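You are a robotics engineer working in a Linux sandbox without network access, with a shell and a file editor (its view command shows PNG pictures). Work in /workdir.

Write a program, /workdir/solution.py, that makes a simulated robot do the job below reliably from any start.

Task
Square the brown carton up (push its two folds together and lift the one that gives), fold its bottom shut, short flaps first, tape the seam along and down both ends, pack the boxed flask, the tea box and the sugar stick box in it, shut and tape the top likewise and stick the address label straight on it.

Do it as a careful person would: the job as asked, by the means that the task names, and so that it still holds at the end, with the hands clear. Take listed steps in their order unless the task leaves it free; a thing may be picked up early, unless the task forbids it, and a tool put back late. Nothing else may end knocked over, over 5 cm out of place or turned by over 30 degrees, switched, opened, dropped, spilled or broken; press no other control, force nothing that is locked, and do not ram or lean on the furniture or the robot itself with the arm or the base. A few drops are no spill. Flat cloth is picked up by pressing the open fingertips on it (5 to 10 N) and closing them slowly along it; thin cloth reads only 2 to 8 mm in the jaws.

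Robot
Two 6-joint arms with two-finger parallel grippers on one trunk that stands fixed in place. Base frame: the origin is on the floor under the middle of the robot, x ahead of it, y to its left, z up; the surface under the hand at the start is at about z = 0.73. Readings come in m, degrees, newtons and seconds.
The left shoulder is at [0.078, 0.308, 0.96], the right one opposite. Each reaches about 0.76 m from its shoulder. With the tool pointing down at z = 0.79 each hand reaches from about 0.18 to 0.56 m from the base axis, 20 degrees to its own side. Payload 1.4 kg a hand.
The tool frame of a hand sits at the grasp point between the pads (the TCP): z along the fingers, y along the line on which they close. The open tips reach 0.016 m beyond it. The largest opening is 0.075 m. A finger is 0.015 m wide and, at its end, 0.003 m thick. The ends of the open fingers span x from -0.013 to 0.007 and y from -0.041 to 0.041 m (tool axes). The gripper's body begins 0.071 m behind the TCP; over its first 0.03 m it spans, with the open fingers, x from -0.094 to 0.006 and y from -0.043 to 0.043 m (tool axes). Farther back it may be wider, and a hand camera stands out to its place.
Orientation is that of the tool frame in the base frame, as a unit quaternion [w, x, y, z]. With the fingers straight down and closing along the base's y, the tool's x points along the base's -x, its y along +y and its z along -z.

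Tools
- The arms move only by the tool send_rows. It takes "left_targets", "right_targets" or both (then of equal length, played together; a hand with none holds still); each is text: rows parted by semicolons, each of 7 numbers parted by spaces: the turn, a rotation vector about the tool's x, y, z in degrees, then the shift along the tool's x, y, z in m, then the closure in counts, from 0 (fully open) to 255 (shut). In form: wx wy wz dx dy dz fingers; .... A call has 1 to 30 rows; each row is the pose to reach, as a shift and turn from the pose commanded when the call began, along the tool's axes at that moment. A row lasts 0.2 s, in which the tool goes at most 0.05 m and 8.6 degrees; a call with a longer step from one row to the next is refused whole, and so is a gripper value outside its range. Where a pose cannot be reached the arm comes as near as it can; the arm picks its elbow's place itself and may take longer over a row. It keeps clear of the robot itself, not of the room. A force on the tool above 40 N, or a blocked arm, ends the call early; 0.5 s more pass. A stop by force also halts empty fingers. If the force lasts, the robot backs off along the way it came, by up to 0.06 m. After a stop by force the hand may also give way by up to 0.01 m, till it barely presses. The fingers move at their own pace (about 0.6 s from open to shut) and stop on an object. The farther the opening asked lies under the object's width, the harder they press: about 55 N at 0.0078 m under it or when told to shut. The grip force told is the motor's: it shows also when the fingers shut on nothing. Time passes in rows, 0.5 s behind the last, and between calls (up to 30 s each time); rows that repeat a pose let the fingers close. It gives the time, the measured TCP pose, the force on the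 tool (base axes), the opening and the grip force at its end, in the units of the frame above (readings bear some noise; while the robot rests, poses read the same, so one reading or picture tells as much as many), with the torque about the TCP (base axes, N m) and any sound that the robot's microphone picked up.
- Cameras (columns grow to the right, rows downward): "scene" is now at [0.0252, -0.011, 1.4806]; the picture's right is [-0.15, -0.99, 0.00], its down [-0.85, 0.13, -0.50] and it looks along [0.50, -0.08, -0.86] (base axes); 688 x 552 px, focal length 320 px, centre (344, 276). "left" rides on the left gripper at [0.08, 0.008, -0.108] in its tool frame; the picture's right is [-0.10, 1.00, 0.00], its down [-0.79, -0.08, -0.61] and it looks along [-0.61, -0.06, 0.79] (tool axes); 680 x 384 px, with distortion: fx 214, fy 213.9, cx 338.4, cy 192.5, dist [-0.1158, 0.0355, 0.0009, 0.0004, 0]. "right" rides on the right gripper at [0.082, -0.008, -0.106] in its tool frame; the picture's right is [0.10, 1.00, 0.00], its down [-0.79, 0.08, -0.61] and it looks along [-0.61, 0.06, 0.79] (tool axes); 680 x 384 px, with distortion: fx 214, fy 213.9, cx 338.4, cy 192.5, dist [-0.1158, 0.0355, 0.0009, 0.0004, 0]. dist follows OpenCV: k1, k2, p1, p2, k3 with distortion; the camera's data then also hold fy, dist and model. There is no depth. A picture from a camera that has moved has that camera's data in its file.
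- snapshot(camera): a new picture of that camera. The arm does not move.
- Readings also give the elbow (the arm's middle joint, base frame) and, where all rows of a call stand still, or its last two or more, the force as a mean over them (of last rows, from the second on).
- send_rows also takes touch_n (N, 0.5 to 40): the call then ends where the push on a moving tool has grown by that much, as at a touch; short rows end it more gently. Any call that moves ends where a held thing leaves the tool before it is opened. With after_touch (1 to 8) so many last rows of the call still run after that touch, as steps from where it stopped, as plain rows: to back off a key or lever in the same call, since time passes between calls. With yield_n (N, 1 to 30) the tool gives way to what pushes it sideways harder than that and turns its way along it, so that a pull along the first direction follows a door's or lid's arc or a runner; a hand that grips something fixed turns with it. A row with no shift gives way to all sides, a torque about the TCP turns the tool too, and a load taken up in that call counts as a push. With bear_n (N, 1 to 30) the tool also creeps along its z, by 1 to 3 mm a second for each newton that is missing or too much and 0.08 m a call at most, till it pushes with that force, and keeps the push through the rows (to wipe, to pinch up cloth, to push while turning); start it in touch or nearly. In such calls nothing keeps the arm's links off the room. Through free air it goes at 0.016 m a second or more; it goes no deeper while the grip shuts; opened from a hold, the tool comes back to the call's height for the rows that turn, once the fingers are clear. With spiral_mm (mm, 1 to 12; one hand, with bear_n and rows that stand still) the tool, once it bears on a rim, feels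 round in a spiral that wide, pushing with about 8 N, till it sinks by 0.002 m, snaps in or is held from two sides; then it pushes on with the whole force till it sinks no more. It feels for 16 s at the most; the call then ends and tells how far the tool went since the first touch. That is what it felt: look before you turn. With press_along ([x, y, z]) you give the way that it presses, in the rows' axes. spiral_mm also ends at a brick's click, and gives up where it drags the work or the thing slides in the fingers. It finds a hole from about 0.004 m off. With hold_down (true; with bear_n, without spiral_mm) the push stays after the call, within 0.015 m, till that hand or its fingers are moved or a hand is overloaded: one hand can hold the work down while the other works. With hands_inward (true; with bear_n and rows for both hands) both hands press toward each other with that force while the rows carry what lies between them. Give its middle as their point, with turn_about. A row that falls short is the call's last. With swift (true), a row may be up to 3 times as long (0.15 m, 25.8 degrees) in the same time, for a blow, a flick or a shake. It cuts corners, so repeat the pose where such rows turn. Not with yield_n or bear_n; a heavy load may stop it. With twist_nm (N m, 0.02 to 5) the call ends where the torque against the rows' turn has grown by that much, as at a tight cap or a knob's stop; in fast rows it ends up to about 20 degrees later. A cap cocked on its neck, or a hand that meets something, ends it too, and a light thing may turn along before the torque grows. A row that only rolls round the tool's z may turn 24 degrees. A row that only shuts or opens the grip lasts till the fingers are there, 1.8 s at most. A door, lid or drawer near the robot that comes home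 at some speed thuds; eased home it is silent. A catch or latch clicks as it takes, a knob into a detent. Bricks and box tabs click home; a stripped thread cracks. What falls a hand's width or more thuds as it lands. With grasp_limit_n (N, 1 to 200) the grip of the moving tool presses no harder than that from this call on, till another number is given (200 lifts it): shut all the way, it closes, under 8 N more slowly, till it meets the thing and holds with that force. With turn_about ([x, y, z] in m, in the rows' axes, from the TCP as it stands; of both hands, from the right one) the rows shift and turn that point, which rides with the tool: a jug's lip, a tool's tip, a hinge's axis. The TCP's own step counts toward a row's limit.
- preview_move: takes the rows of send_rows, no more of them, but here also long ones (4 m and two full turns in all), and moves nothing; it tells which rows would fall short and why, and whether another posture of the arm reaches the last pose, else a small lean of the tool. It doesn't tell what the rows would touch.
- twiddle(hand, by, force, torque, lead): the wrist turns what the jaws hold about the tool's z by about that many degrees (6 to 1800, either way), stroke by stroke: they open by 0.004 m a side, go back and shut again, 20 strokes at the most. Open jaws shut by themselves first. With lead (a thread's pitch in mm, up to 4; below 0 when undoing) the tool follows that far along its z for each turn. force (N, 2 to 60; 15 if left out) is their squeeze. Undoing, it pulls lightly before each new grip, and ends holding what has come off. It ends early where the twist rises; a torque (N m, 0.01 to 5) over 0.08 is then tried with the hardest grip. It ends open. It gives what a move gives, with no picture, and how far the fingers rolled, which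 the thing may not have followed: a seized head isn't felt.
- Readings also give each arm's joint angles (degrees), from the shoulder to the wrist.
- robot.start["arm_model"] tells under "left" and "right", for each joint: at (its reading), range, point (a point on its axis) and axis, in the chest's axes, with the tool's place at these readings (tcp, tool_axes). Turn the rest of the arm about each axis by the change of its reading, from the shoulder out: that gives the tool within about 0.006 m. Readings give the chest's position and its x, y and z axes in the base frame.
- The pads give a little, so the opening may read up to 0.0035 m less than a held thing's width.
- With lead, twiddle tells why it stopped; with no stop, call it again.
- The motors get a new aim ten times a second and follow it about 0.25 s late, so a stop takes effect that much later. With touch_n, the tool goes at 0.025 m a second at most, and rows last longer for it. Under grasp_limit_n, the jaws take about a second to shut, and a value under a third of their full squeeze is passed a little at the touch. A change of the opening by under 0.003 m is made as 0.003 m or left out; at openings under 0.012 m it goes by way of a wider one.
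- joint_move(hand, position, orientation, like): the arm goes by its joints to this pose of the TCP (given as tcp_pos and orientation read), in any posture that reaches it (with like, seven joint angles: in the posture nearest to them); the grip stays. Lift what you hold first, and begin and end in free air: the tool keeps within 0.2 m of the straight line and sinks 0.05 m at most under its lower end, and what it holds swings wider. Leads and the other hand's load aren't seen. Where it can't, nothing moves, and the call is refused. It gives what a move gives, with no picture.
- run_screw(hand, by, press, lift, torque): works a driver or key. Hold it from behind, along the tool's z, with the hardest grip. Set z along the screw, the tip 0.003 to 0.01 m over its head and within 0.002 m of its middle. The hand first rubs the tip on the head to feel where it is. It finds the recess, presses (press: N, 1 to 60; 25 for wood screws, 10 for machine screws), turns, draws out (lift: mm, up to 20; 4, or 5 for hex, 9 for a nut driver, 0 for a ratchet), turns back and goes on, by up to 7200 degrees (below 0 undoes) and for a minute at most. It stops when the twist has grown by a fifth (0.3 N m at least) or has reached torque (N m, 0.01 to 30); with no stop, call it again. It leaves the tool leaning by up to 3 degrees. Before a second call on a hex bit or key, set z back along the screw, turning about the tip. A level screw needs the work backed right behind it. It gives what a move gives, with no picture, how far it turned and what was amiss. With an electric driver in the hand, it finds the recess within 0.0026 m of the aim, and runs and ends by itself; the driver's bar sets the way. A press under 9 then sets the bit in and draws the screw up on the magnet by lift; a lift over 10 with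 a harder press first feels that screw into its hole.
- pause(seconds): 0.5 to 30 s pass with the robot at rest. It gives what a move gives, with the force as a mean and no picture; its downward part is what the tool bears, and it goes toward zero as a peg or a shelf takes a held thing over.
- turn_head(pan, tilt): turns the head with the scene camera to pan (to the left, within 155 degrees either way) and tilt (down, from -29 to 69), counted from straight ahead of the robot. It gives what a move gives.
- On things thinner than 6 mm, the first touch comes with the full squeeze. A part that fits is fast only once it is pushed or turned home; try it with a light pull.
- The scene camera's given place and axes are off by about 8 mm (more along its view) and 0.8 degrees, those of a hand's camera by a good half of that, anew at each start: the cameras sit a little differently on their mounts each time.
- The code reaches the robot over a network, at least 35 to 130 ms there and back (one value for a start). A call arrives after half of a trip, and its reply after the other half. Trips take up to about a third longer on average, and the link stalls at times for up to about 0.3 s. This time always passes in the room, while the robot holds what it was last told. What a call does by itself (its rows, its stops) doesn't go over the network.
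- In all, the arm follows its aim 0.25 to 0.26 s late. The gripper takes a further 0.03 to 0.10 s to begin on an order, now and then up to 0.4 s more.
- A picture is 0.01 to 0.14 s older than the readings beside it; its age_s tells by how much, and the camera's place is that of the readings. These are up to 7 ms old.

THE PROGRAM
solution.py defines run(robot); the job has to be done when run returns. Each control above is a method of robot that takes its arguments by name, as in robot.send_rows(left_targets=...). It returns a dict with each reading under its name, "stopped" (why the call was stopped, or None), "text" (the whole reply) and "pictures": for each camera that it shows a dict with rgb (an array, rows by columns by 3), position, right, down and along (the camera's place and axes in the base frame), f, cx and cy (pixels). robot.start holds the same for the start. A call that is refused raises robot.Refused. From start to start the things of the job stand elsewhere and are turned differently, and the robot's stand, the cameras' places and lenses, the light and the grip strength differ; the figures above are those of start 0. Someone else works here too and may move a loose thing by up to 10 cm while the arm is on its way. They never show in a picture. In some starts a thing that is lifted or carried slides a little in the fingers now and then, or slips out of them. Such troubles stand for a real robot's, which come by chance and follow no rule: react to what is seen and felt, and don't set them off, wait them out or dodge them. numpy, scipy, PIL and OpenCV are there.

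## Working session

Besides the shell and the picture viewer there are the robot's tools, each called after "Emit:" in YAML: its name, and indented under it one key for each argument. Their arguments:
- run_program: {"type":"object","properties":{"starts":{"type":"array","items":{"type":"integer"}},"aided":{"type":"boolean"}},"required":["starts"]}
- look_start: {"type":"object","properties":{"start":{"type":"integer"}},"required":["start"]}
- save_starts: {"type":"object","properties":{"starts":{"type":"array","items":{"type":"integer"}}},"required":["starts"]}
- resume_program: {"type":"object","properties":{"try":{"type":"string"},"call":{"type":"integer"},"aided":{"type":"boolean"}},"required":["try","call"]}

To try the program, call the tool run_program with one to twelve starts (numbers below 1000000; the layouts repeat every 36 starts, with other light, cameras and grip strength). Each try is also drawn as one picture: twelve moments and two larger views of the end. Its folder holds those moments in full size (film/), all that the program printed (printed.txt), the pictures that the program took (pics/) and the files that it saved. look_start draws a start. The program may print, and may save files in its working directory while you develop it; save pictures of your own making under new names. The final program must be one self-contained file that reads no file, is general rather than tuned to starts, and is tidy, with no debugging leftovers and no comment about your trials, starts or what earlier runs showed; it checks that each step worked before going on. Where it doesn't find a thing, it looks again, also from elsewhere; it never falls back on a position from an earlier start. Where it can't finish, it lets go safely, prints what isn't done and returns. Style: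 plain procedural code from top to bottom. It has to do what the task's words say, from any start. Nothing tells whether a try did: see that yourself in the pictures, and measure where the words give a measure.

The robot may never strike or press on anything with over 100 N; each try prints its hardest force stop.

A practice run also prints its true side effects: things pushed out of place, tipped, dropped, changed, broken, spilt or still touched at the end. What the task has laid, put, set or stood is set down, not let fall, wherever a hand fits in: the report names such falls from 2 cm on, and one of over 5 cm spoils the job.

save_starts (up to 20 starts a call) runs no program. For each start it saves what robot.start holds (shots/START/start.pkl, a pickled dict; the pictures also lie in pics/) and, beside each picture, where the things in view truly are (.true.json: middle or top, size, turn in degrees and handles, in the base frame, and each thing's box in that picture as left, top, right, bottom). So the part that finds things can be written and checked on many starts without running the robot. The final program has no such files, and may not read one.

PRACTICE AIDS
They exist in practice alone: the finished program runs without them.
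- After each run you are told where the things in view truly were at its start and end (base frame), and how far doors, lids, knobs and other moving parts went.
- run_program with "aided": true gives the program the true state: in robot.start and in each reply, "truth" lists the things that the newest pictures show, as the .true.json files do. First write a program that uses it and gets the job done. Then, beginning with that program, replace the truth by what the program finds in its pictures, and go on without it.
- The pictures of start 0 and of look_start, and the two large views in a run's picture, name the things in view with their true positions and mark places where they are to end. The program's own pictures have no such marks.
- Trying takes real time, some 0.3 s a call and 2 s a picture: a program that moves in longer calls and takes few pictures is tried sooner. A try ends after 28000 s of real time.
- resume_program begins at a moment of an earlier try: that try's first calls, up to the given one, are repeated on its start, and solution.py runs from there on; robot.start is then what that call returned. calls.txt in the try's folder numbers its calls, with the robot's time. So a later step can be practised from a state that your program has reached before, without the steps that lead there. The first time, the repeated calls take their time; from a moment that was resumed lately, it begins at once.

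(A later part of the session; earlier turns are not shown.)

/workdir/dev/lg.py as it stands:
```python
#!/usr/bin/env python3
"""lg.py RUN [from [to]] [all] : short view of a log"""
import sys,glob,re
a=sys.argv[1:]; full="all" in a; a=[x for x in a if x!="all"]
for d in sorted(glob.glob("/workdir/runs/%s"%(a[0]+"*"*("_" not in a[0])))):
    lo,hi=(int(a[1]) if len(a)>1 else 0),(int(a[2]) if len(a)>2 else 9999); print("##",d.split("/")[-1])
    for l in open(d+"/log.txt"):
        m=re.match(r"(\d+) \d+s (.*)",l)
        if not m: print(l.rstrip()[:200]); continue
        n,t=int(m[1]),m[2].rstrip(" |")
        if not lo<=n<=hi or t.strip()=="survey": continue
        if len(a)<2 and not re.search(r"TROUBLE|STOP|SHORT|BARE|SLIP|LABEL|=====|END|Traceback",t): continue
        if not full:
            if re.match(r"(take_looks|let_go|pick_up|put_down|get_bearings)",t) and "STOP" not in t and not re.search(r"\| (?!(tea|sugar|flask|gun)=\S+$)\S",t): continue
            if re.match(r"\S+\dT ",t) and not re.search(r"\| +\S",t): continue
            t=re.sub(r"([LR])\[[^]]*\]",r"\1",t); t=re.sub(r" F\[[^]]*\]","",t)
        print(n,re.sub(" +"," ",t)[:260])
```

Emit:
run_program:
  starts: [1,3,6,12,14,15,16,17,18,20]
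  aided: true

```text
start 1: the program ran to its end; ended at 1057 s after 550 calls; force stops 0; side effects: none; picture: runs/109_start1/film.png
truly, at the start (base frame, m): boxed flask middle [0.322, 0.136, 0.757], turned -105.0 degrees; brown carton inside top [0.478, -0.108, 0.818], turned -110.0 degrees; tea box middle [0.488, 0.178, 0.751], turned 106.0 degrees; sugar stick box middle [0.444, 0.075, 0.747], turned 2.0 degrees; address label middle [0.582, 0.186, 0.805], turned -95.0 degrees; brown carton back bottom flap middle [0.374, -0.251, 0.742], turned to 0.0 degrees (shut 90.0, open 0.0); brown carton right bottom flap middle [0.366, -0.286, 0.735], turned to -0.0 degrees (shut 90.0, open 0.0); brown carton front bottom flap middle [0.432, -0.091, 0.732], turned to 0.0 degrees (shut 90.0, open 0.0); brown carton back wall middle [0.462, -0.283, 0.742], turned to 178.0 degrees (shut 90.0, open 0.0); brown carton left bottom flap middle [0.448, -0.06, 0.739], turned to 0.0 degrees (shut 90.0, open 0.0); brown carton left wall middle [0.532, -0.09, 0.739], turned to 2.0 degrees (shut 90.0, open 0.0); brown carton back top flap middle [0.551, -0.315, 0.742], turned to 0.0 degrees (shut 90.0, open 0.0); brown carton front top flap middle [0.608, -0.155, 0.732], turned to 0.0 degrees (shut 90.0, open 0.0); brown carton left top flap middle [0.617, -0.121, 0.739], turned to 0.0 degrees (shut 90.0, open 0.0)
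truly, at the end (base frame, m): brown carton middle [0.424, -0.2, 0.782], turned 152.0 degrees; brown carton inside top [0.465, -0.124, 0.738], turned 152.0 degrees; sugar stick box middle [0.494, -0.201, 0.755], turned -26.0 degrees; address label middle [0.484, -0.081, 0.835], turned -118.0 degrees
truly, parts that move: brown carton back bottom flap turns from 90 (shut) to 0 (open) degrees: 0 at the start, -6.3 to 90.3 on the way, 90 at the end; brown carton right bottom flap turns from 90 (shut) to 0 (open) degrees: -0 at the start, -1.1 to 110.6 on the way, 89.7 at the end; brown carton front bottom flap turns from 90 (shut) to 0 (open) degrees: 0 at the start, -6.5 to 90.3 on the way, 90 at the end; brown carton back wall turns from 90 (shut) to 0 (open) degrees: 178 at the start, 76.8 to 178 on the way, 92.3 at the end; brown carton left bottom flap turns from 90 (shut) to 0 (open) degrees: 0 at the start, -0.3 to 153.4 on the way, 89.8 at the end; brown carton left wall turns from 90 (shut) to 0 (open) degrees: 2 at the start, 2 to 103.2 on the way, 87.7 at the end; brown carton back top flap turns from 90 (shut) to 0 (open) degrees: 0 at the start, -1.8 to 90.3 on the way, 90.2 at the end; brown carton front top flap turns from 90 (shut) to 0 (open) degrees: 0 at the start, -3 to 90.3 on the way, 90.2 at the end
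Trying to shut and tape the top: stopped in row 8 (left hand): the arm was blocked (hand on something outside); the commanded pose is now the measured one.
The carton is packed, taped and labelled.

start 3: the program ran to its end; ended at 932 s after 501 calls; force stops 0; side effects: none; picture: runs/109_start3/film.png
truly, at the start (base frame, m): brown carton middle [0.428, -0.198, 0.732], turned -96.0 degrees; boxed flask middle [0.322, 0.074, 0.757], turned -85.0 degrees; brown carton inside top [0.384, -0.193, 0.818], turned -96.0 degrees; tea box middle [0.37, 0.254, 0.751], turned 131.0 degrees; sugar stick box middle [0.48, 0.046, 0.747], turned 77.0 degrees; address label middle [0.587, 0.097, 0.805], turned -98.0 degrees; brown carton left bottom flap middle [0.342, -0.153, 0.739], turned to 0.0 degrees (shut 90.0, open 0.0); brown carton front bottom flap middle [0.335, -0.187, 0.732], turned to 0.0 degrees (shut 90.0, open 0.0); brown carton left wall middle [0.432, -0.163, 0.739], turned to 2.0 degrees (shut 90.0, open 0.0); brown carton back bottom flap middle [0.316, -0.356, 0.742], turned to 0.0 degrees (shut 90.0, open 0.0); brown carton left top flap middle [0.521, -0.173, 0.739], turned to 0.0 degrees (shut 90.0, open 0.0); brown carton back wall middle [0.409, -0.367, 0.742], turned to 178.0 degrees (shut 90.0, open 0.0); brown carton front top flap middle [0.521, -0.208, 0.732], turned to 0.0 degrees (shut 90.0, open 0.0); brown carton back top flap middle [0.503, -0.377, 0.742], turned to 0.0 degrees (shut 90.0, open 0.0)
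truly, at the end (base frame, m): brown carton middle [0.438, -0.242, 0.782], turned 147.0 degrees; brown carton inside top [0.486, -0.169, 0.738], turned 147.0 degrees; sugar stick box middle [0.511, -0.249, 0.755], turned 147.0 degrees; address label middle [0.512, -0.131, 0.835], turned -123.0 degrees; red tape gun middle [0.495, -0.593, 0.759], turned -1.0 degrees
truly, parts that move: brown carton left bottom flap turns from 90 (shut) to 0 (open) degrees: 0 at the start, 0 to 113.8 on the way, 89.8 at the end; brown carton front bottom flap turns from 90 (shut) to 0 (open) degrees: 0 at the start, -1.5 to 90.3 on the way, 90 at the end; brown carton left wall turns from 90 (shut) to 0 (open) degrees: 2 at the start, 2 to 113.9 on the way, 88.8 at the end; brown carton back bottom flap turns from 90 (shut) to 0 (open) degrees: 0 at the start, -8.2 to 90.3 on the way, 90 at the end; brown carton left top flap turns from 90 (shut) to 0 (open) degrees: 0 at the start, -6.2 to 115.1 on the way, 90 at the end; brown carton back wall turns from 90 (shut) to 0 (open) degrees: 178 at the start, 66.1 to 178 on the way, 91.2 at the end; brown carton front top flap turns from 90 (shut) to 0 (open) degrees: 0 at the start, -1.9 to 90.3 on the way, 90.2 at the end; brown carton back top flap turns from 90 (shut) to 0 (open) degrees: 0 at the start, -2.6 to 90.3 on the way, 90.2 at the end
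Trying to square the carton: the flask was moved.
The carton is packed, taped and labelled.

start 6: the program ran to its end; ended at 922 s after 509 calls; force stops 0; side effects: none; picture: runs/109_start6/film.png
truly, at the start (base frame, m): brown carton middle [0.516, -0.155, 0.732], turned -93.0 degrees; boxed flask middle [0.447, 0.199, 0.757], turned -94.0 degrees; brown carton inside top [0.472, -0.153, 0.818], turned -93.0 degrees; tea box middle [0.618, 0.25, 0.751], turned -66.0 degrees; sugar stick box middle [0.577, 0.067, 0.747], turned -2.0 degrees; address label middle [0.692, 0.1, 0.805], turned -84.0 degrees; brown carton left bottom flap middle [0.428, -0.116, 0.739], turned to 0.0 degrees (shut 90.0, open 0.0); brown carton front bottom flap middle [0.422, -0.15, 0.732], turned to 0.0 degrees (shut 90.0, open 0.0); brown carton left wall middle [0.518, -0.12, 0.739], turned to 2.0 degrees (shut 90.0, open 0.0); brown carton back bottom flap middle [0.414, -0.32, 0.742], turned to 0.0 degrees (shut 90.0, open 0.0); brown carton back wall middle [0.507, -0.325, 0.742], turned to 178.0 degrees (shut 90.0, open 0.0); brown carton left top flap middle [0.608, -0.125, 0.739], turned to 0.0 degrees (shut 90.0, open 0.0); brown carton back top flap middle [0.601, -0.33, 0.742], turned to 0.0 degrees (shut 90.0, open 0.0)
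truly, at the end (base frame, m): brown carton middle [0.437, -0.244, 0.782], turned 146.0 degrees; brown carton inside top [0.486, -0.172, 0.738], turned 146.0 degrees; sugar stick box middle [0.51, -0.25, 0.755], turned -31.0 degrees; address label middle [0.502, -0.128, 0.835], turned -124.0 degrees
truly, parts that move: brown carton left bottom flap turns from 90 (shut) to 0 (open) degrees: 0 at the start, -0.4 to 155.1 on the way, 89.8 at the end; brown carton front bottom flap turns from 90 (shut) to 0 (open) degrees: 0 at the start, -2 to 90.2 on the way, 90 at the end; brown carton left wall turns from 90 (shut) to 0 (open) degrees: 2 at the start, 2 to 104.6 on the way, 87.7 at the end; brown carton back bottom flap turns from 90 (shut) to 0 (open) degrees: 0 at the start, -9.2 to 90.3 on the way, 90 at the end; brown carton back wall turns from 90 (shut) to 0 (open) degrees: 178 at the start, 75.4 to 178 on the way, 92.3 at the end; brown carton left top flap turns from 90 (shut) to 0 (open) degrees: 0 at the start, -2.3 to 115.1 on the way, 90 at the end; brown carton back top flap turns from 90 (shut) to 0 (open) degrees: 0 at the start, -2.5 to 90.3 on the way, 90.2 at the end; brown carton front top flap turns from 90 (shut) to 0 (open) degrees: 0 at the start, -3 to 90.3 on the way, 90.2 at the end
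Trying to pack the flask: the sugar was moved.
The carton is packed, taped and labelled.

start 12: the program ran to its end; ended at 1243 s after 684 calls; force stops 0; side effects: none; picture: runs/109_start12/film.png
truly, at the start (base frame, m): brown carton middle [0.479, -0.23, 0.732], turned -71.0 degrees; boxed flask middle [0.332, 0.095, 0.757], turned -86.0 degrees; brown carton inside top [0.437, -0.244, 0.818], turned -71.0 degrees; tea box middle [0.459, 0.054, 0.751], turned 18.0 degrees; sugar stick box middle [0.479, 0.201, 0.747], turned -163.0 degrees; address label middle [0.635, -0.009, 0.805], turned -86.0 degrees; brown carton left bottom flap middle [0.382, -0.226, 0.739], turned to 0.0 degrees (shut 90.0, open 0.0); brown carton front bottom flap middle [0.39, -0.261, 0.732], turned to 0.0 degrees (shut 90.0, open 0.0); brown carton left wall middle [0.467, -0.196, 0.739], turned to 2.0 degrees (shut 90.0, open 0.0); brown carton back bottom flap middle [0.447, -0.421, 0.742], turned to 0.0 degrees (shut 90.0, open 0.0); brown carton left top flap middle [0.552, -0.167, 0.739], turned to 0.0 degrees (shut 90.0, open 0.0); brown carton front top flap middle [0.567, -0.198, 0.732], turned to 0.0 degrees (shut 90.0, open 0.0); brown carton back wall middle [0.535, -0.39, 0.742], turned to 178.0 degrees (shut 90.0, open 0.0); brown carton back top flap middle [0.624, -0.359, 0.742], turned to 0.0 degrees (shut 90.0, open 0.0)
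truly, at the end (base frame, m): brown carton middle [0.457, -0.23, 0.782], turned 152.0 degrees; brown carton inside top [0.498, -0.153, 0.738], turned 152.0 degrees; sugar stick box middle [0.528, -0.233, 0.755], turned 153.0 degrees; address label middle [0.635, -0.009, 0.805], turned -86.0 degrees; red tape gun middle [0.419, -0.511, 0.759], turned 75.0 degrees
truly, parts that move: brown carton left bottom flap turns from 90 (shut) to 0 (open) degrees: 0 at the start, 0 to 126.9 on the way, 89.7 at the end; brown carton front bottom flap turns from 90 (shut) to 0 (open) degrees: 0 at the start, -1.5 to 90.3 on the way, 90 at the end; brown carton left wall turns from 90 (shut) to 0 (open) degrees: 2 at the start, 2 to 135 on the way, 88.6 at the end; brown carton back bottom flap turns from 90 (shut) to 0 (open) degrees: 0 at the start, -7.2 to 90.3 on the way, 90 at the end; brown carton left top flap turns from 90 (shut) to 0 (open) degrees: 0 at the start, -2.1 to 115.1 on the way, 90 at the end; brown carton front top flap turns from 90 (shut) to 0 (open) degrees: 0 at the start, -3.4 to 90.3 on the way, 90.2 at the end; brown carton back wall turns from 90 (shut) to 0 (open) degrees: 178 at the start, 45 to 178 on the way, 91.3 at the end; brown carton back top flap turns from 90 (shut) to 0 (open) degrees: 0 at the start, -1.7 to 90.3 on the way, 90.3 at the end
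Trying to shut and tape the top: stopped in row 8 (left hand): the arm was blocked (hand on something outside); the commanded pose is now the measured one.
Trying to shut and tape the top: stopped in row 8 (left hand): the arm was blocked (hand on something outside); the commanded pose is now the measured one.
Trying to shut and tape the top: stopped in row 8 (left hand): the arm was blocked (hand on something outside); the commanded pose is now the measured one.
Trying to shut and tape the top: stopped in row 8 (left hand): the arm was blocked (hand on something outside); the commanded pose is now the measured one.
Trying to shut and tape the top: stopped in row 8 (left hand): the arm was blocked (hand on something outside); the commanded pose is now the measured one.
Not done: shut and tape the top, put the gun back, stick the label on.

start 14: the program ran to its end; ended at 1367 s after 760 calls; force stops 0; side effects: none; picture: runs/109_start14/film.png
truly, at the start (base frame, m): boxed flask middle [0.309, 0.176, 0.757], turned -90.0 degrees; brown carton inside top [0.396, -0.087, 0.818], turned -105.0 degrees; tea box middle [0.41, 0.232, 0.751], turned -85.0 degrees; sugar stick box middle [0.568, 0.097, 0.747], turned 5.0 degrees; address label middle [0.618, 0.211, 0.805], turned -91.0 degrees; brown carton front bottom flap middle [0.348, -0.074, 0.732], turned to 0.0 degrees (shut 90.0, open 0.0); brown carton left bottom flap middle [0.361, -0.041, 0.739], turned to 0.0 degrees (shut 90.0, open 0.0); brown carton back bottom flap middle [0.304, -0.238, 0.742], turned to 0.0 degrees (shut 90.0, open 0.0); brown carton left wall middle [0.448, -0.064, 0.739], turned to 2.0 degrees (shut 90.0, open 0.0); brown carton back wall middle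 [0.395, -0.262, 0.742], turned to 178.0 degrees (shut 90.0, open 0.0); label feeder middle [0.644, 0.211, 0.767], turned -91.0 degrees; brown carton left top flap middle [0.535, -0.088, 0.739], turned to 0.0 degrees (shut 90.0, open 0.0); brown carton front top flap middle [0.53, -0.123, 0.732], turned to 0.0 degrees (shut 90.0, open 0.0); brown carton back top flap middle [0.485, -0.287, 0.742], turned to 0.0 degrees (shut 90.0, open 0.0)
truly, at the end (base frame, m): brown carton middle [0.461, -0.203, 0.782], turned 151.0 degrees; brown carton inside top [0.502, -0.127, 0.738], turned 151.0 degrees; sugar stick box middle [0.535, -0.203, 0.755], turned -30.0 degrees; address label middle [0.618, 0.211, 0.805], turned -91.0 degrees; red tape gun middle [0.415, -0.517, 0.759], turned 75.0 degrees
truly, parts that move: brown carton front bottom flap turns from 90 (shut) to 0 (open) degrees: 0 at the start, -1.4 to 90.3 on the way, 90 at the end; brown carton left bottom flap turns from 90 (shut) to 0 (open) degrees: 0 at the start, 0 to 119.4 on the way, 89.7 at the end; brown carton back bottom flap turns from 90 (shut) to 0 (open) degrees: 0 at the start, -6.8 to 90.3 on the way, 90 at the end; brown carton left wall turns from 90 (shut) to 0 (open) degrees: 2 at the start, 2 to 105.8 on the way, 90.1 at the end; brown carton back wall turns from 90 (shut) to 0 (open) degrees: 178 at the start, 74.2 to 178 on the way, 89.9 at the end; brown carton left top flap turns from 90 (shut) to 0 (open) degrees: 0 at the start, -2.7 to 115.1 on the way, 90 at the end; brown carton front top flap turns from 90 (shut) to 0 (open) degrees: 0 at the start, -1.9 to 90.3 on the way, 90.2 at the end; brown carton back top flap turns from 90 (shut) to 0 (open) degrees: 0 at the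 start, -1 to 90.3 on the way, 90.3 at the end
Trying to shut and tape the bottom: stopped in row 7 (left hand): the arm was blocked (hand on something outside); the commanded pose is now the measured one.
Trying to shut and tape the top: stopped in row 8 (left hand): the arm was blocked (hand on something outside); the commanded pose is now the measured one.
Trying to shut and tape the top: stopped in row 8 (left hand): the arm was blocked (hand on something outside); the commanded pose is now the measured one.
Trying to shut and tape the top: stopped in row 8 (left hand): the arm was blocked (hand on something outside); the commanded pose is now the measured one.
Trying to shut and tape the top: stopped in row 8 (left hand): the arm was blocked (hand on something outside); the commanded pose is now the measured one.
Trying to shut and tape the top: stopped in row 8 (left hand): the arm was blocked (hand on something outside); the commanded pose is now the measured one.
Not done: shut and tape the top, put the gun back, stick the label on.

start 15: the program ran to its end; ended at 1473 s after 827 calls; force stops 0; side effects: none; picture: runs/109_start15/film.png
truly, at the start (base frame, m): brown carton middle [0.449, -0.279, 0.732], turned -81.0 degrees; boxed flask middle [0.358, 0.031, 0.757], turned -94.0 degrees; brown carton inside top [0.405, -0.286, 0.818], turned -81.0 degrees; tea box middle [0.484, 0.11, 0.751], turned -26.0 degrees; sugar stick box middle [0.523, -0.069, 0.747], turned 8.0 degrees; address label middle [0.62, 0.083, 0.805], turned -96.0 degrees; brown carton left bottom flap middle [0.355, -0.258, 0.739], turned to 0.0 degrees (shut 90.0, open 0.0); brown carton front bottom flap middle [0.357, -0.293, 0.732], turned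 to 0.0 degrees (shut 90.0, open 0.0); brown carton left wall middle [0.444, -0.244, 0.739], turned to 2.0 degrees (shut 90.0, open 0.0); brown carton back bottom flap middle [0.382, -0.461, 0.742], turned to 0.0 degrees (shut 90.0, open 0.0); brown carton left top flap middle [0.533, -0.231, 0.739], turned to 0.0 degrees (shut 90.0, open 0.0); brown carton front top flap middle [0.542, -0.265, 0.732], turned to 0.0 degrees (shut 90.0, open 0.0); brown carton back wall middle [0.475, -0.447, 0.742], turned to 178.0 degrees (shut 90.0, open 0.0); brown carton back top flap middle [0.568, -0.433, 0.742], turned to 0.0 degrees (shut 90.0, open 0.0)
truly, at the end (base frame, m): brown carton middle [0.445, -0.223, 0.782], turned 154.0 degrees; brown carton inside top [0.483, -0.145, 0.738], turned 154.0 degrees; sugar stick box middle [0.513, -0.215, 0.755], turned -26.0 degrees; address label middle [0.62, 0.083, 0.805], turned -96.0 degrees; red tape gun middle [0.459, -0.473, 0.759], turned 77.0 degrees
truly, parts that move: brown carton left bottom flap turns from 90 (shut) to 0 (open) degrees: 0 at the start, 0 to 124.8 on the way, 89.7 at the end; brown carton front bottom flap turns from 90 (shut) to 0 (open) degrees: 0 at the start, -0.7 to 90.3 on the way, 90 at the end; brown carton left wall turns from 90 (shut) to 0 (open) degrees: 2 at the start, 2 to 102.6 on the way, 87.7 at the end; brown carton back bottom flap turns from 90 (shut) to 0 (open) degrees: 0 at the start, -9 to 90.3 on the way, 90 at the end; brown carton left top flap turns from 90 (shut) to 0 (open) degrees: 0 at the start, -2.4 to 111.2 on the way, 90 at the end; brown carton front top flap turns from 90 (shut) to 0 (open) degrees: 0 at the start, -4.6 to 90.3 on the way, 90.2 at the end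; brown carton back wall turns from 90 (shut) to 0 (open) degrees: 178 at the start, 77.4 to 178 on the way, 92.3 at the end; brown carton back top flap turns from 90 (shut) to 0 (open) degrees: 0 at the start, -1.5 to 90.3 on the way, 90.3 at the end
Trying to shut and tape the bottom: stopped in row 7 (left hand): the arm was blocked (hand on something outside); the commanded pose is now the measured one.
Trying to shut and tape the bottom: stopped in row 7 (left hand): the arm was blocked (hand on something outside); the commanded pose is now the measured one.
Trying to pack the sugar: the sugar was moved.
Trying to shut and tape the top: stopped in row 8 (left hand): the arm was blocked (hand on something outside); the commanded pose is now the measured one.
Trying to shut and tape the top: stopped in row 8 (left hand): the arm was blocked (hand on something outside); the commanded pose is now the measured one.
Trying to shut and tape the top: stopped in row 8 (left hand): the arm was blocked (hand on something outside); the commanded pose is now the measured one.
Trying to shut and tape the top: stopped in row 8 (left hand): the arm was blocked (hand on something outside); the commanded pose is now the measured one.
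Trying to shut and tape the top: stopped in row 8 (left hand): the arm was blocked (hand on something outside); the commanded pose is now the measured one.
Not done: shut and tape the top, put the gun back, stick the label on.

start 16: the program ran to its end; ended at 851 s after 463 calls; force stops 0; side effects: none; picture: runs/109_start16/film.png
truly, at the start (base frame, m): boxed flask middle [0.318, 0.051, 0.757], turned 84.0 degrees; brown carton inside top [0.452, -0.183, 0.818], turned -103.0 degrees; tea box middle [0.459, 0.156, 0.751], turned -5.0 degrees; sugar stick box middle [0.444, -0.003, 0.747], turned -9.0 degrees; address label middle [0.609, 0.086, 0.805], turned -102.0 degrees; brown carton front bottom flap middle [0.404, -0.172, 0.732], turned to 0.0 degrees (shut 90.0, open 0.0); brown carton back bottom flap middle [0.366, -0.338, 0.742], turned to 0.0 degrees (shut 90.0, open 0.0); brown carton left bottom flap middle [0.415, -0.139, 0.739], turned to 0.0 degrees (shut 90.0, open 0.0); brown carton right bottom flap middle [0.362, -0.373, 0.735], turned to -0.0 degrees (shut 90.0, open 0.0); brown carton back wall middle [0.458, -0.359, 0.742], turned to 178.0 degrees (shut 90.0, open 0.0); brown carton left wall middle [0.503, -0.159, 0.739], turned to 2.0 degrees (shut 90.0, open 0.0); brown carton front top flap middle [0.587, -0.214, 0.732], turned to 0.0 degrees (shut 90.0, open 0.0); brown carton left top flap middle [0.591, -0.178, 0.739], turned to 0.0 degrees (shut 90.0, open 0.0); brown carton back top flap middle [0.549, -0.379, 0.742], turned to 0.0 degrees (shut 90.0, open 0.0)
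truly, at the end (base frame, m): brown carton middle [0.428, -0.244, 0.782], turned 148.0 degrees; brown carton inside top [0.475, -0.171, 0.738], turned 148.0 degrees; sugar stick box middle [0.503, -0.248, 0.755], turned -32.0 degrees; address label middle [0.5, -0.138, 0.835], turned -123.0 degrees; red tape gun middle [0.531, -0.611, 0.759], turned -15.0 degrees
truly, parts that move: brown carton front bottom flap turns from 90 (shut) to 0 (open) degrees: 0 at the start, -1.1 to 90.3 on the way, 90 at the end; brown carton back bottom flap turns from 90 (shut) to 0 (open) degrees: 0 at the start, -8.2 to 90.3 on the way, 90 at the end; brown carton left bottom flap turns from 90 (shut) to 0 (open) degrees: 0 at the start, 0 to 127.4 on the way, 89.8 at the end; brown carton right bottom flap turns from 90 (shut) to 0 (open) degrees: -0 at the start, -0.2 to 123.4 on the way, 89.7 at the end; brown carton back wall turns from 90 (shut) to 0 (open) degrees: 178 at the start, 75.4 to 178 on the way, 90 at the end; brown carton left wall turns from 90 (shut) to 0 (open) degrees: 2 at the start, 2 to 104.6 on the way, 90 at the end; brown carton front top flap turns from 90 (shut) to 0 (open) degrees: 0 at the start, -3 to 90.3 on the way, 90.2 at the end; brown carton left top flap turns from 90 (shut) to 0 (open) degrees: 0 at the start, -2 to 112.2 on the way, 90 at the end
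Trying to pack the tea: the tea was moved.
The carton is packed, taped and labelled.

start 17: the program ran to its end; ended at 881 s after 470 calls; force stops 0; side effects: none; picture: runs/109_start17/film.png
truly, at the start (base frame, m): boxed flask middle [0.378, 0.095, 0.757], turned -90.0 degrees; brown carton inside top [0.443, -0.165, 0.818], turned -90.0 degrees; tea box middle [0.502, 0.211, 0.751], turned -57.0 degrees; sugar stick box middle [0.532, 0.002, 0.747], turned 166.0 degrees; address label middle [0.613, 0.11, 0.805], turned -90.0 degrees; brown carton left bottom flap middle [0.398, -0.13, 0.739], turned to 0.0 degrees (shut 90.0, open 0.0); brown carton front bottom flap middle [0.394, -0.165, 0.732], turned to 0.0 degrees (shut 90.0, open 0.0); brown carton left wall middle [0.488, -0.13, 0.739], turned to 2.0 degrees (shut 90.0, open 0.0); brown carton back bottom flap middle [0.394, -0.335, 0.742], turned to 0.0 degrees (shut 90.0, open 0.0); brown carton back wall middle [0.488, -0.335, 0.742], turned to 178.0 degrees (shut 90.0, open 0.0); label feeder middle [0.639, 0.11, 0.767], turned -90.0 degrees; brown carton left top flap middle [0.578, -0.13, 0.739], turned to 0.0 degrees (shut 90.0, open 0.0); brown carton back top flap middle [0.582, -0.335, 0.742], turned to 0.0 degrees (shut 90.0, open 0.0)
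truly, at the end (base frame, m): brown carton middle [0.444, -0.243, 0.782], turned 148.0 degrees; brown carton inside top [0.49, -0.169, 0.738], turned 148.0 degrees; sugar stick box middle [0.514, -0.247, 0.755], turned 148.0 degrees; address label middle [0.509, -0.13, 0.835], turned -124.0 degrees; red tape gun middle [0.547, -0.601, 0.759], turned 10.0 degrees
truly, parts that move: brown carton left bottom flap turns from 90 (shut) to 0 (open) degrees: 0 at the start, -0.3 to 148.2 on the way, 89.8 at the end; brown carton front bottom flap turns from 90 (shut) to 0 (open) degrees: 0 at the start, -1.8 to 90.3 on the way, 90 at the end; brown carton left wall turns from 90 (shut) to 0 (open) degrees: 2 at the start, 2 to 103.5 on the way, 87.7 at the end; brown carton back bottom flap turns from 90 (shut) to 0 (open) degrees: 0 at the start, -7.3 to 90.3 on the way, 90 at the end; brown carton back wall turns from 90 (shut) to 0 (open) degrees: 178 at the start, 76.5 to 178 on the way, 92.3 at the end; brown carton left top flap turns from 90 (shut) to 0 (open) degrees: 0 at the start, -4.5 to 115.1 on the way, 90 at the end; brown carton back top flap turns from 90 (shut) to 0 (open) degrees: 0 at the start, -1.7 to 90.3 on the way, 90.2 at the end; brown carton front top flap turns from 90 (shut) to 0 (open) degrees: 0 at the start, -2.6 to 90.3 on the way, 90.2 at the end
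Trying to square the carton: the flask was moved.
The carton is packed, taped and labelled.

start 18: the program ran to its end; ended at 1192 s after 661 calls; force stops 0; side effects: none; picture: runs/109_start18/film.png
truly, at the start (base frame, m): boxed flask middle [0.385, 0.124, 0.757], turned -87.0 degrees; brown carton inside top [0.444, -0.186, 0.818], turned -73.0 degrees; tea box middle [0.515, 0.17, 0.751], turned 89.0 degrees; sugar stick box middle [0.508, 0.028, 0.747], turned 25.0 degrees; address label middle [0.677, 0.02, 0.805], turned -88.0 degrees; brown carton left bottom flap middle [0.39, -0.166, 0.739], turned to 0.0 degrees (shut 90.0, open 0.0); brown carton front bottom flap middle [0.397, -0.201, 0.732], turned to 0.0 degrees (shut 90.0, open 0.0); brown carton left wall middle [0.476, -0.14, 0.739], turned to 2.0 degrees (shut 90.0, open 0.0); brown carton back bottom flap middle [0.446, -0.363, 0.742], turned to 0.0 degrees (shut 90.0, open 0.0); brown carton back wall middle [0.536, -0.336, 0.742], turned to 178.0 degrees (shut 90.0, open 0.0); brown carton left top flap middle [0.562, -0.114, 0.739], turned to 0.0 degrees (shut 90.0, open 0.0); brown carton front top flap middle [0.576, -0.146, 0.732], turned to 0.0 degrees (shut 90.0, open 0.0); brown carton back top flap middle [0.626, -0.309, 0.742], turned to 0.0 degrees (shut 90.0, open 0.0); label feeder middle [0.703, 0.021, 0.767], turned -88.0 degrees
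truly, at the end (base frame, m): brown carton middle [0.436, -0.235, 0.782], turned 147.0 degrees; brown carton inside top [0.484, -0.162, 0.738], turned 147.0 degrees; sugar stick box middle [0.508, -0.24, 0.755], turned -31.0 degrees; address label middle [0.677, 0.02, 0.805], turned -88.0 degrees; red tape gun middle [0.404, -0.508, 0.759], turned 66.0 degrees
truly, parts that move: brown carton left bottom flap turns from 90 (shut) to 0 (open) degrees: 0 at the start, -0.1 to 121.7 on the way, 89.7 at the end; brown carton front bottom flap turns from 90 (shut) to 0 (open) degrees: 0 at the start, 0 to 90.2 on the way, 90 at the end; brown carton left wall turns from 90 (shut) to 0 (open) degrees: 2 at the start, 2 to 105.7 on the way, 90.4 at the end; brown carton back bottom flap turns from 90 (shut) to 0 (open) degrees: 0 at the start, -8.7 to 90.3 on the way, 90 at the end; brown carton back wall turns from 90 (shut) to 0 (open) degrees: 178 at the start, 74.3 to 178 on the way, 89.5 at the end; brown carton left top flap turns from 90 (shut) to 0 (open) degrees: 0 at the start, -1.7 to 115.1 on the way, 90 at the end; brown carton front top flap turns from 90 (shut) to 0 (open) degrees: 0 at the start, -3.1 to 90.3 on the way, 90.2 at the end; brown carton back top flap turns from 90 (shut) to 0 (open) degrees: 0 at the start, -1 to 90.3 on the way, 90.3 at the end
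Trying to shut and tape the top: stopped in row 8 (left hand): the arm was blocked (hand on something outside); the commanded pose is now the measured one.
Trying to shut and tape the top: stopped in row 8 (left hand): the arm was blocked (hand on something outside); the commanded pose is now the measured one.
Trying to shut and tape the top: stopped in row 8 (left hand): the arm was blocked (hand on something outside); the commanded pose is now the measured one.
Trying to shut and tape the top: stopped in row 8 (left hand): the arm was blocked (hand on something outside); the commanded pose is now the measured one.
Trying to shut and tape the top: stopped in row 8 (left hand): the arm was blocked (hand on something outside); the commanded pose is now the measured one.
Not done: shut and tape the top, put the gun back, stick the label on.

start 20: the program ran to its end; ended at 959 s after 521 calls; force stops 0; side effects: none; picture: runs/109_start20/film.png
truly, at the start (base frame, m): boxed flask middle [0.428, 0.095, 0.757], turned -90.0 degrees; brown carton inside top [0.493, -0.165, 0.818], turned -90.0 degrees; tea box middle [0.511, 0.235, 0.751], turned 14.0 degrees; sugar stick box middle [0.541, 0.037, 0.747], turned 115.0 degrees; address label middle [0.663, 0.11, 0.805], turned -90.0 degrees; brown carton front bottom flap middle [0.444, -0.165, 0.732], turned to 0.0 degrees (shut 90.0, open 0.0); brown carton left bottom flap middle [0.448, -0.13, 0.739], turned to 0.0 degrees (shut 90.0, open 0.0); brown carton back bottom flap middle [0.444, -0.335, 0.742], turned to 0.0 degrees (shut 90.0, open 0.0); brown carton left wall middle [0.538, -0.13, 0.739], turned to 2.0 degrees (shut 90.0, open 0.0); brown carton back wall middle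 [0.538, -0.335, 0.742], turned to 178.0 degrees (shut 90.0, open 0.0); brown carton left top flap middle [0.628, -0.13, 0.739], turned to 0.0 degrees (shut 90.0, open 0.0); brown carton front top flap middle [0.632, -0.165, 0.732], turned to 0.0 degrees (shut 90.0, open 0.0); brown carton back top flap middle [0.632, -0.335, 0.742], turned to 0.0 degrees (shut 90.0, open 0.0)
truly, at the end (base frame, m): brown carton middle [0.435, -0.237, 0.782], turned 147.0 degrees; boxed flask middle [0.532, -0.128, 0.764], turned -33.0 degrees; brown carton inside top [0.482, -0.165, 0.738], turned 147.0 degrees; sugar stick box middle [0.507, -0.245, 0.755], turned -35.0 degrees; address label middle [0.503, -0.128, 0.835], turned -124.0 degrees
truly, parts that move: brown carton front bottom flap turns from 90 (shut) to 0 (open) degrees: 0 at the start, -1.5 to 90.3 on the way, 90 at the end; brown carton left bottom flap turns from 90 (shut) to 0 (open) degrees: 0 at the start, -0.6 to 119.8 on the way, 89.8 at the end; brown carton back bottom flap turns from 90 (shut) to 0 (open) degrees: 0 at the start, -8.8 to 90.3 on the way, 90 at the end; brown carton left wall turns from 90 (shut) to 0 (open) degrees: 2 at the start, 2 to 135 on the way, 90.6 at the end; brown carton back wall turns from 90 (shut) to 0 (open) degrees: 178 at the start, 45 to 178 on the way, 89.4 at the end; brown carton left top flap turns from 90 (shut) to 0 (open) degrees: 0 at the start, -1.4 to 115.2 on the way, 90 at the end; brown carton front top flap turns from 90 (shut) to 0 (open) degrees: 0 at the start, -2 to 90.3 on the way, 90.2 at the end; brown carton back top flap turns from 90 (shut) to 0 (open) degrees: 0 at the start, -2 to 90.3 on the way, 90.2 at the end
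Trying to lay it on its end: the sugar was moved.
The carton is packed, taped and labelled.
```

```bash
cd /workdir; python3 dev/lg.py 109 | grep -v "=====" | cut -c1-230 | head -120
```

```text
## 109_start1
190  SLIP [-1,0,-6] -1.1 err[2,5,-2] tilt 89.8 err[-1,1,-3] tilt 90.9 true 91
236  BARE 0
238  BARE 0
388  SLIP [-3,0,-3] -2.1 err[6,1,0] tilt 90.2 err[6,0,-4] tilt 92.2 true 91
415 run_strip:1785 |L e[0,0,0] r0 o0.0 |R e[-4,-2,-7] r2 o21.8 | STOP stopped in row 8 (left hand): the arm was blocked (hand on something outside); the commanded pose is now the measured one
433  BARE 36
435  BARE 0
450  SLIP [-4,0,-8] -2.6 err[8,5,3] tilt 90.1 err[6,0,-2] tilt 92.7 true 91
496  BARE 0
498  BARE 0
527  LABEL 0.96 [581,187] -5 true [582,186,805] -95
550  LABEL 0.92 [481,-78] -28 true [484,-81,835] -118
550 END real 1387s
## 109_start12
211  SLIP [-1,0,2] -1.7 err[6,-1,-2] tilt 89.7 err[8,2,-3] tilt 91.5 true 91
257  BARE 0
259  BARE 2
406  SLIP [-1,0,2] -1.2 err[5,-3,-3] tilt 89.7 err[6,0,-5] tilt 91.0 true 91
431 run_strip:1785 |L e[0,0,0] r0 o0.0 |R e[-4,2,-3] r2 o22.0 | STOP stopped in row 8 (left hand): the arm was blocked (hand on something outside); the commanded pose is now the measured one
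449  BARE 36
451  BARE 2
466  SLIP [-2,0,3] -1.2 err[4,-3,-3] tilt 89.5 err[6,0,-5] tilt 90.7 true 91
491 run_strip:1785 |L e[0,0,0] r0 o0.0 |R e[-2,1,0] r2 o21.7 | STOP stopped in row 8 (left hand): the arm was blocked (hand on something outside); the commanded pose is now the measured one
509  BARE 36
511  BARE 0
526  SLIP [-2,0,3] -0.8 err[5,-2,-4] tilt 89.5 err[7,1,-6] tilt 90.3 true 90
551 run_strip:1785 |L e[0,0,0] r0 o0.0 |R e[-4,0,-4] r1 o22.0 | STOP stopped in row 8 (left hand): the arm was blocked (hand on something outside); the commanded pose is now the measured one
568  BARE 36
570  BARE 2
585  SLIP [-1,0,1] -0.8 err[6,-1,-3] tilt 89.2 err[6,1,-4] tilt 90.0 true 90
610 run_strip:1785 |L e[0,0,0] r0 o0.0 |R e[-5,-1,-3] r2 o22.0 | STOP stopped in row 8 (left hand): the arm was blocked (hand on something outside); the commanded pose is now the measured one
628  BARE 34
630  BARE 2
645  SLIP [-5,0,1] -2.5 err[5,-4,3] tilt 89.6 err[7,-1,-2] tilt 92.2 true 92
672 run_strip:1785 |L e[0,0,0] r0 o0.0 |R e[-3,0,-4] r1 o21.7 | STOP stopped in row 8 (left hand): the arm was blocked (hand on something outside); the commanded pose is now the measured one
684 END real 1628s
## 109_start14
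215  SLIP [3,0,-2] -1.9 err[4,-3,-6] tilt 89.7 err[4,-4,-4] tilt 91.5 true 90
240 run_strip:1785 |L e[0,0,0] r0 o0.0 |R e[-4,0,-1] r1 o21.8 | STOP stopped in row 7 (left hand): the arm was blocked (hand on something outside); the commanded pose is now the measured one
258  BARE 78
260  BARE 0
283  SLIP [2,0,-4] -1.4 err[5,-1,-8] tilt 89.7 err[3,-3,-6] tilt 91.1 true 90
328  BARE 0
330  BARE 0
480  SLIP [0,0,-1] -1.3 err[5,-3,-6] tilt 90.1 err[5,-3,-7] tilt 91.4 true 91
505 run_strip:1785 |L e[0,0,0] r0 o0.0 |R e[-3,1,-5] r2 o21.8 | STOP stopped in row 8 (left hand): the arm was blocked (hand on something outside); the commanded pose is now the measured one
523  BARE 36
525  BARE 0
540  SLIP [1,0,-3] -1.5 err[4,-1,-9] tilt 89.8 err[3,-2,-7] tilt 91.3 true 90
566 run_strip:1785 |L e[0,0,0] r0 o0.0 |R e[-5,1,-4] r2 o21.8 | STOP stopped in row 8 (left hand): the arm was blocked (hand on something outside); the commanded pose is now the measured one
584  BARE 38
586  BARE 2
601  SLIP [2,0,-2] -1.5 err[4,-3,-7] tilt 89.8 err[4,-3,-6] tilt 91.3 true 91
627 run_strip:1785 |L e[0,0,0] r0 o0.0 |R e[-3,0,-4] r1 o21.8 | STOP stopped in row 8 (left hand): the arm was blocked (hand on something outside); the commanded pose is now the measured one
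644  BARE 36
646  BARE 0
661  SLIP [0,0,0] -1.4 err[4,-4,-8] tilt 89.7 err[4,-2,-8] tilt 91.1 true 90
687 run_strip:1785 |L e[0,0,0] r0 o0.0 |R e[-6,-1,-5] r2 o21.8 | STOP stopped in row 8 (left hand): the arm was blocked (hand on something outside); the commanded pose is now the measured one
704  BARE 36
706  BARE 2
721  SLIP [-1,0,-1] -1.1 err[5,-2,-7] tilt 89.5 err[5,-2,-8] tilt 90.6 true 90
748 run_strip:1785 |L e[0,0,0] r0 o0.0 |R e[-6,0,-6] r2 o21.8 | STOP stopped in row 8 (left hand): the arm was blocked (hand on something outside); the commanded pose is now the measured one
760 END real 1773s
## 109_start15
209  SLIP [1,0,2] -0.5 err[3,-5,-5] tilt 90.2 err[4,-3,-4] tilt 90.7 true 90
232 run_strip:1785 |L e[0,0,0] r0 o0.0 |R e[-2,1,1] r2 o21.8 | STOP stopped in row 7 (left hand): the arm was blocked (hand on something outside); the commanded pose is now the measured one
250  BARE 30
252  BARE 2
267  SLIP [1,0,3] -2.2 err[4,-4,-7] tilt 89.3 err[6,0,-6] tilt 91.5 true 90
292 run_strip:1785 |L e[0,0,0] r0 o0.0 |R e[-2,-1,-2] r1 o21.8 | STOP stopped in row 7 (left hand): the arm was blocked (hand on something outside); the commanded pose is now the measured one
310  BARE 30
312  BARE 2
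327  SLIP [-1,0,2] -4.0 err[4,-6,-1] tilt 89.8 err[7,0,-2] tilt 93.8 true 92
376  BARE 0
378  BARE 2
453 TROUBLE pick_up:1026 the sugar was moved
548  SLIP [1,0,3] -0.0 err[3,-6,-7] tilt 89.9 err[4,-3,-6] tilt 89.9 true 90
573 run_strip:1785 |L e[0,0,0] r0 o0.0 |R e[-2,0,-3] r1 o21.8 | STOP stopped in row 8 (left hand): the arm was blocked (hand on something outside); the commanded pose is now the measured one
591  BARE 36
593  BARE 0
608  SLIP [-2,0,1] -1.6 err[2,-7,-1] tilt 90.4 err[4,-4,-2] tilt 92.0 true 91
633 run_strip:1785 |L e[0,0,0] r0 o0.0 |R e[-3,2,0] r2 o21.8 | STOP stopped in row 8 (left hand): the arm was blocked (hand on something outside); the commanded pose is now the measured one
650  BARE 30
652  BARE 2
668  SLIP [2,0,0] -1.4 err[3,-3,-8] tilt 90.1 err[3,-2,-6] tilt 91.5 true 90
693 run_strip:1785 |L e[0,0,0] r0 o0.0 |R e[-2,-1,-1] r2 o21.8 | STOP stopped in row 8 (left hand): the arm was blocked (hand on something outside); the commanded pose is now the measured one
711  BARE 34
713  BARE 0
728  SLIP [1,0,0] -0.5 err[2,-4,-5] tilt 90.0 err[3,-4,-4] tilt 90.5 true 90
754 run_strip:1785 |L e[0,0,0] r0 o0.0 |R e[-5,3,-1] r2 o21.8 | STOP stopped in row 8 (left hand): the arm was blocked (hand on something outside); the commanded pose is now the measured one
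772  BARE 34
774  BARE 0
789  SLIP [0,0,5] -3.1 err[1,-8,-4] tilt 89.7 err[5,-1,-4] tilt 92.8 true 91
815 run_strip:1785 |L e[0,0,0] r0 o0.0 |R e[-6,-1,-2] r2 o21.8 | STOP stopped in row 8 (left hand): the arm was blocked (hand on something outside); the commanded pose is now the measured one
827 END real 1983s
## 109_start16
168  SLIP [-1,0,3] -0.7 err[5,-1,-1] tilt 89.8 err[6,2,-2] tilt 90.5 true 90
214  BARE 0
216  BARE 0
271 TROUBLE pick_up:1026 the tea was moved
371  SLIP [0,0,1] -0.3 err[4,0,-1] tilt 89.8 err[5,1,-2] tilt 90.1 true 90
418  BARE 0
420  BARE 2
441  LABEL 0.97 [609,89] -12 true [609,86,805] -102
463  LABEL 0.92 [499,-136] -33 true [500,-138,835] -123
463 END real 1115s
## 109_start17
35 TROUBLE pick_up:1026 the flask was moved
185  SLIP [2,0,-1] -1.3 err[3,0,-6] tilt 89.8 err[3,0,-4] tilt 91.1 true 91
230  BARE 0
232  BARE 0
377  SLIP [1,0,0] -4.0 err[3,0,-2] tilt 89.7 err[5,3,-2] tilt 93.7 true 91
425  BARE 0
427  BARE 0
448  LABEL 0.95 [614,112] 0 true [613,110,805] -90
470  LABEL 0.92 [508,-128] -34 true [509,-130,835] -124
470 END real 1150s
## 109_start18
190  SLIP [0,0,1] -2.1 err[8,-5,-4] tilt 89.6 err[10,-2,-4] tilt 91.7 true 90
```

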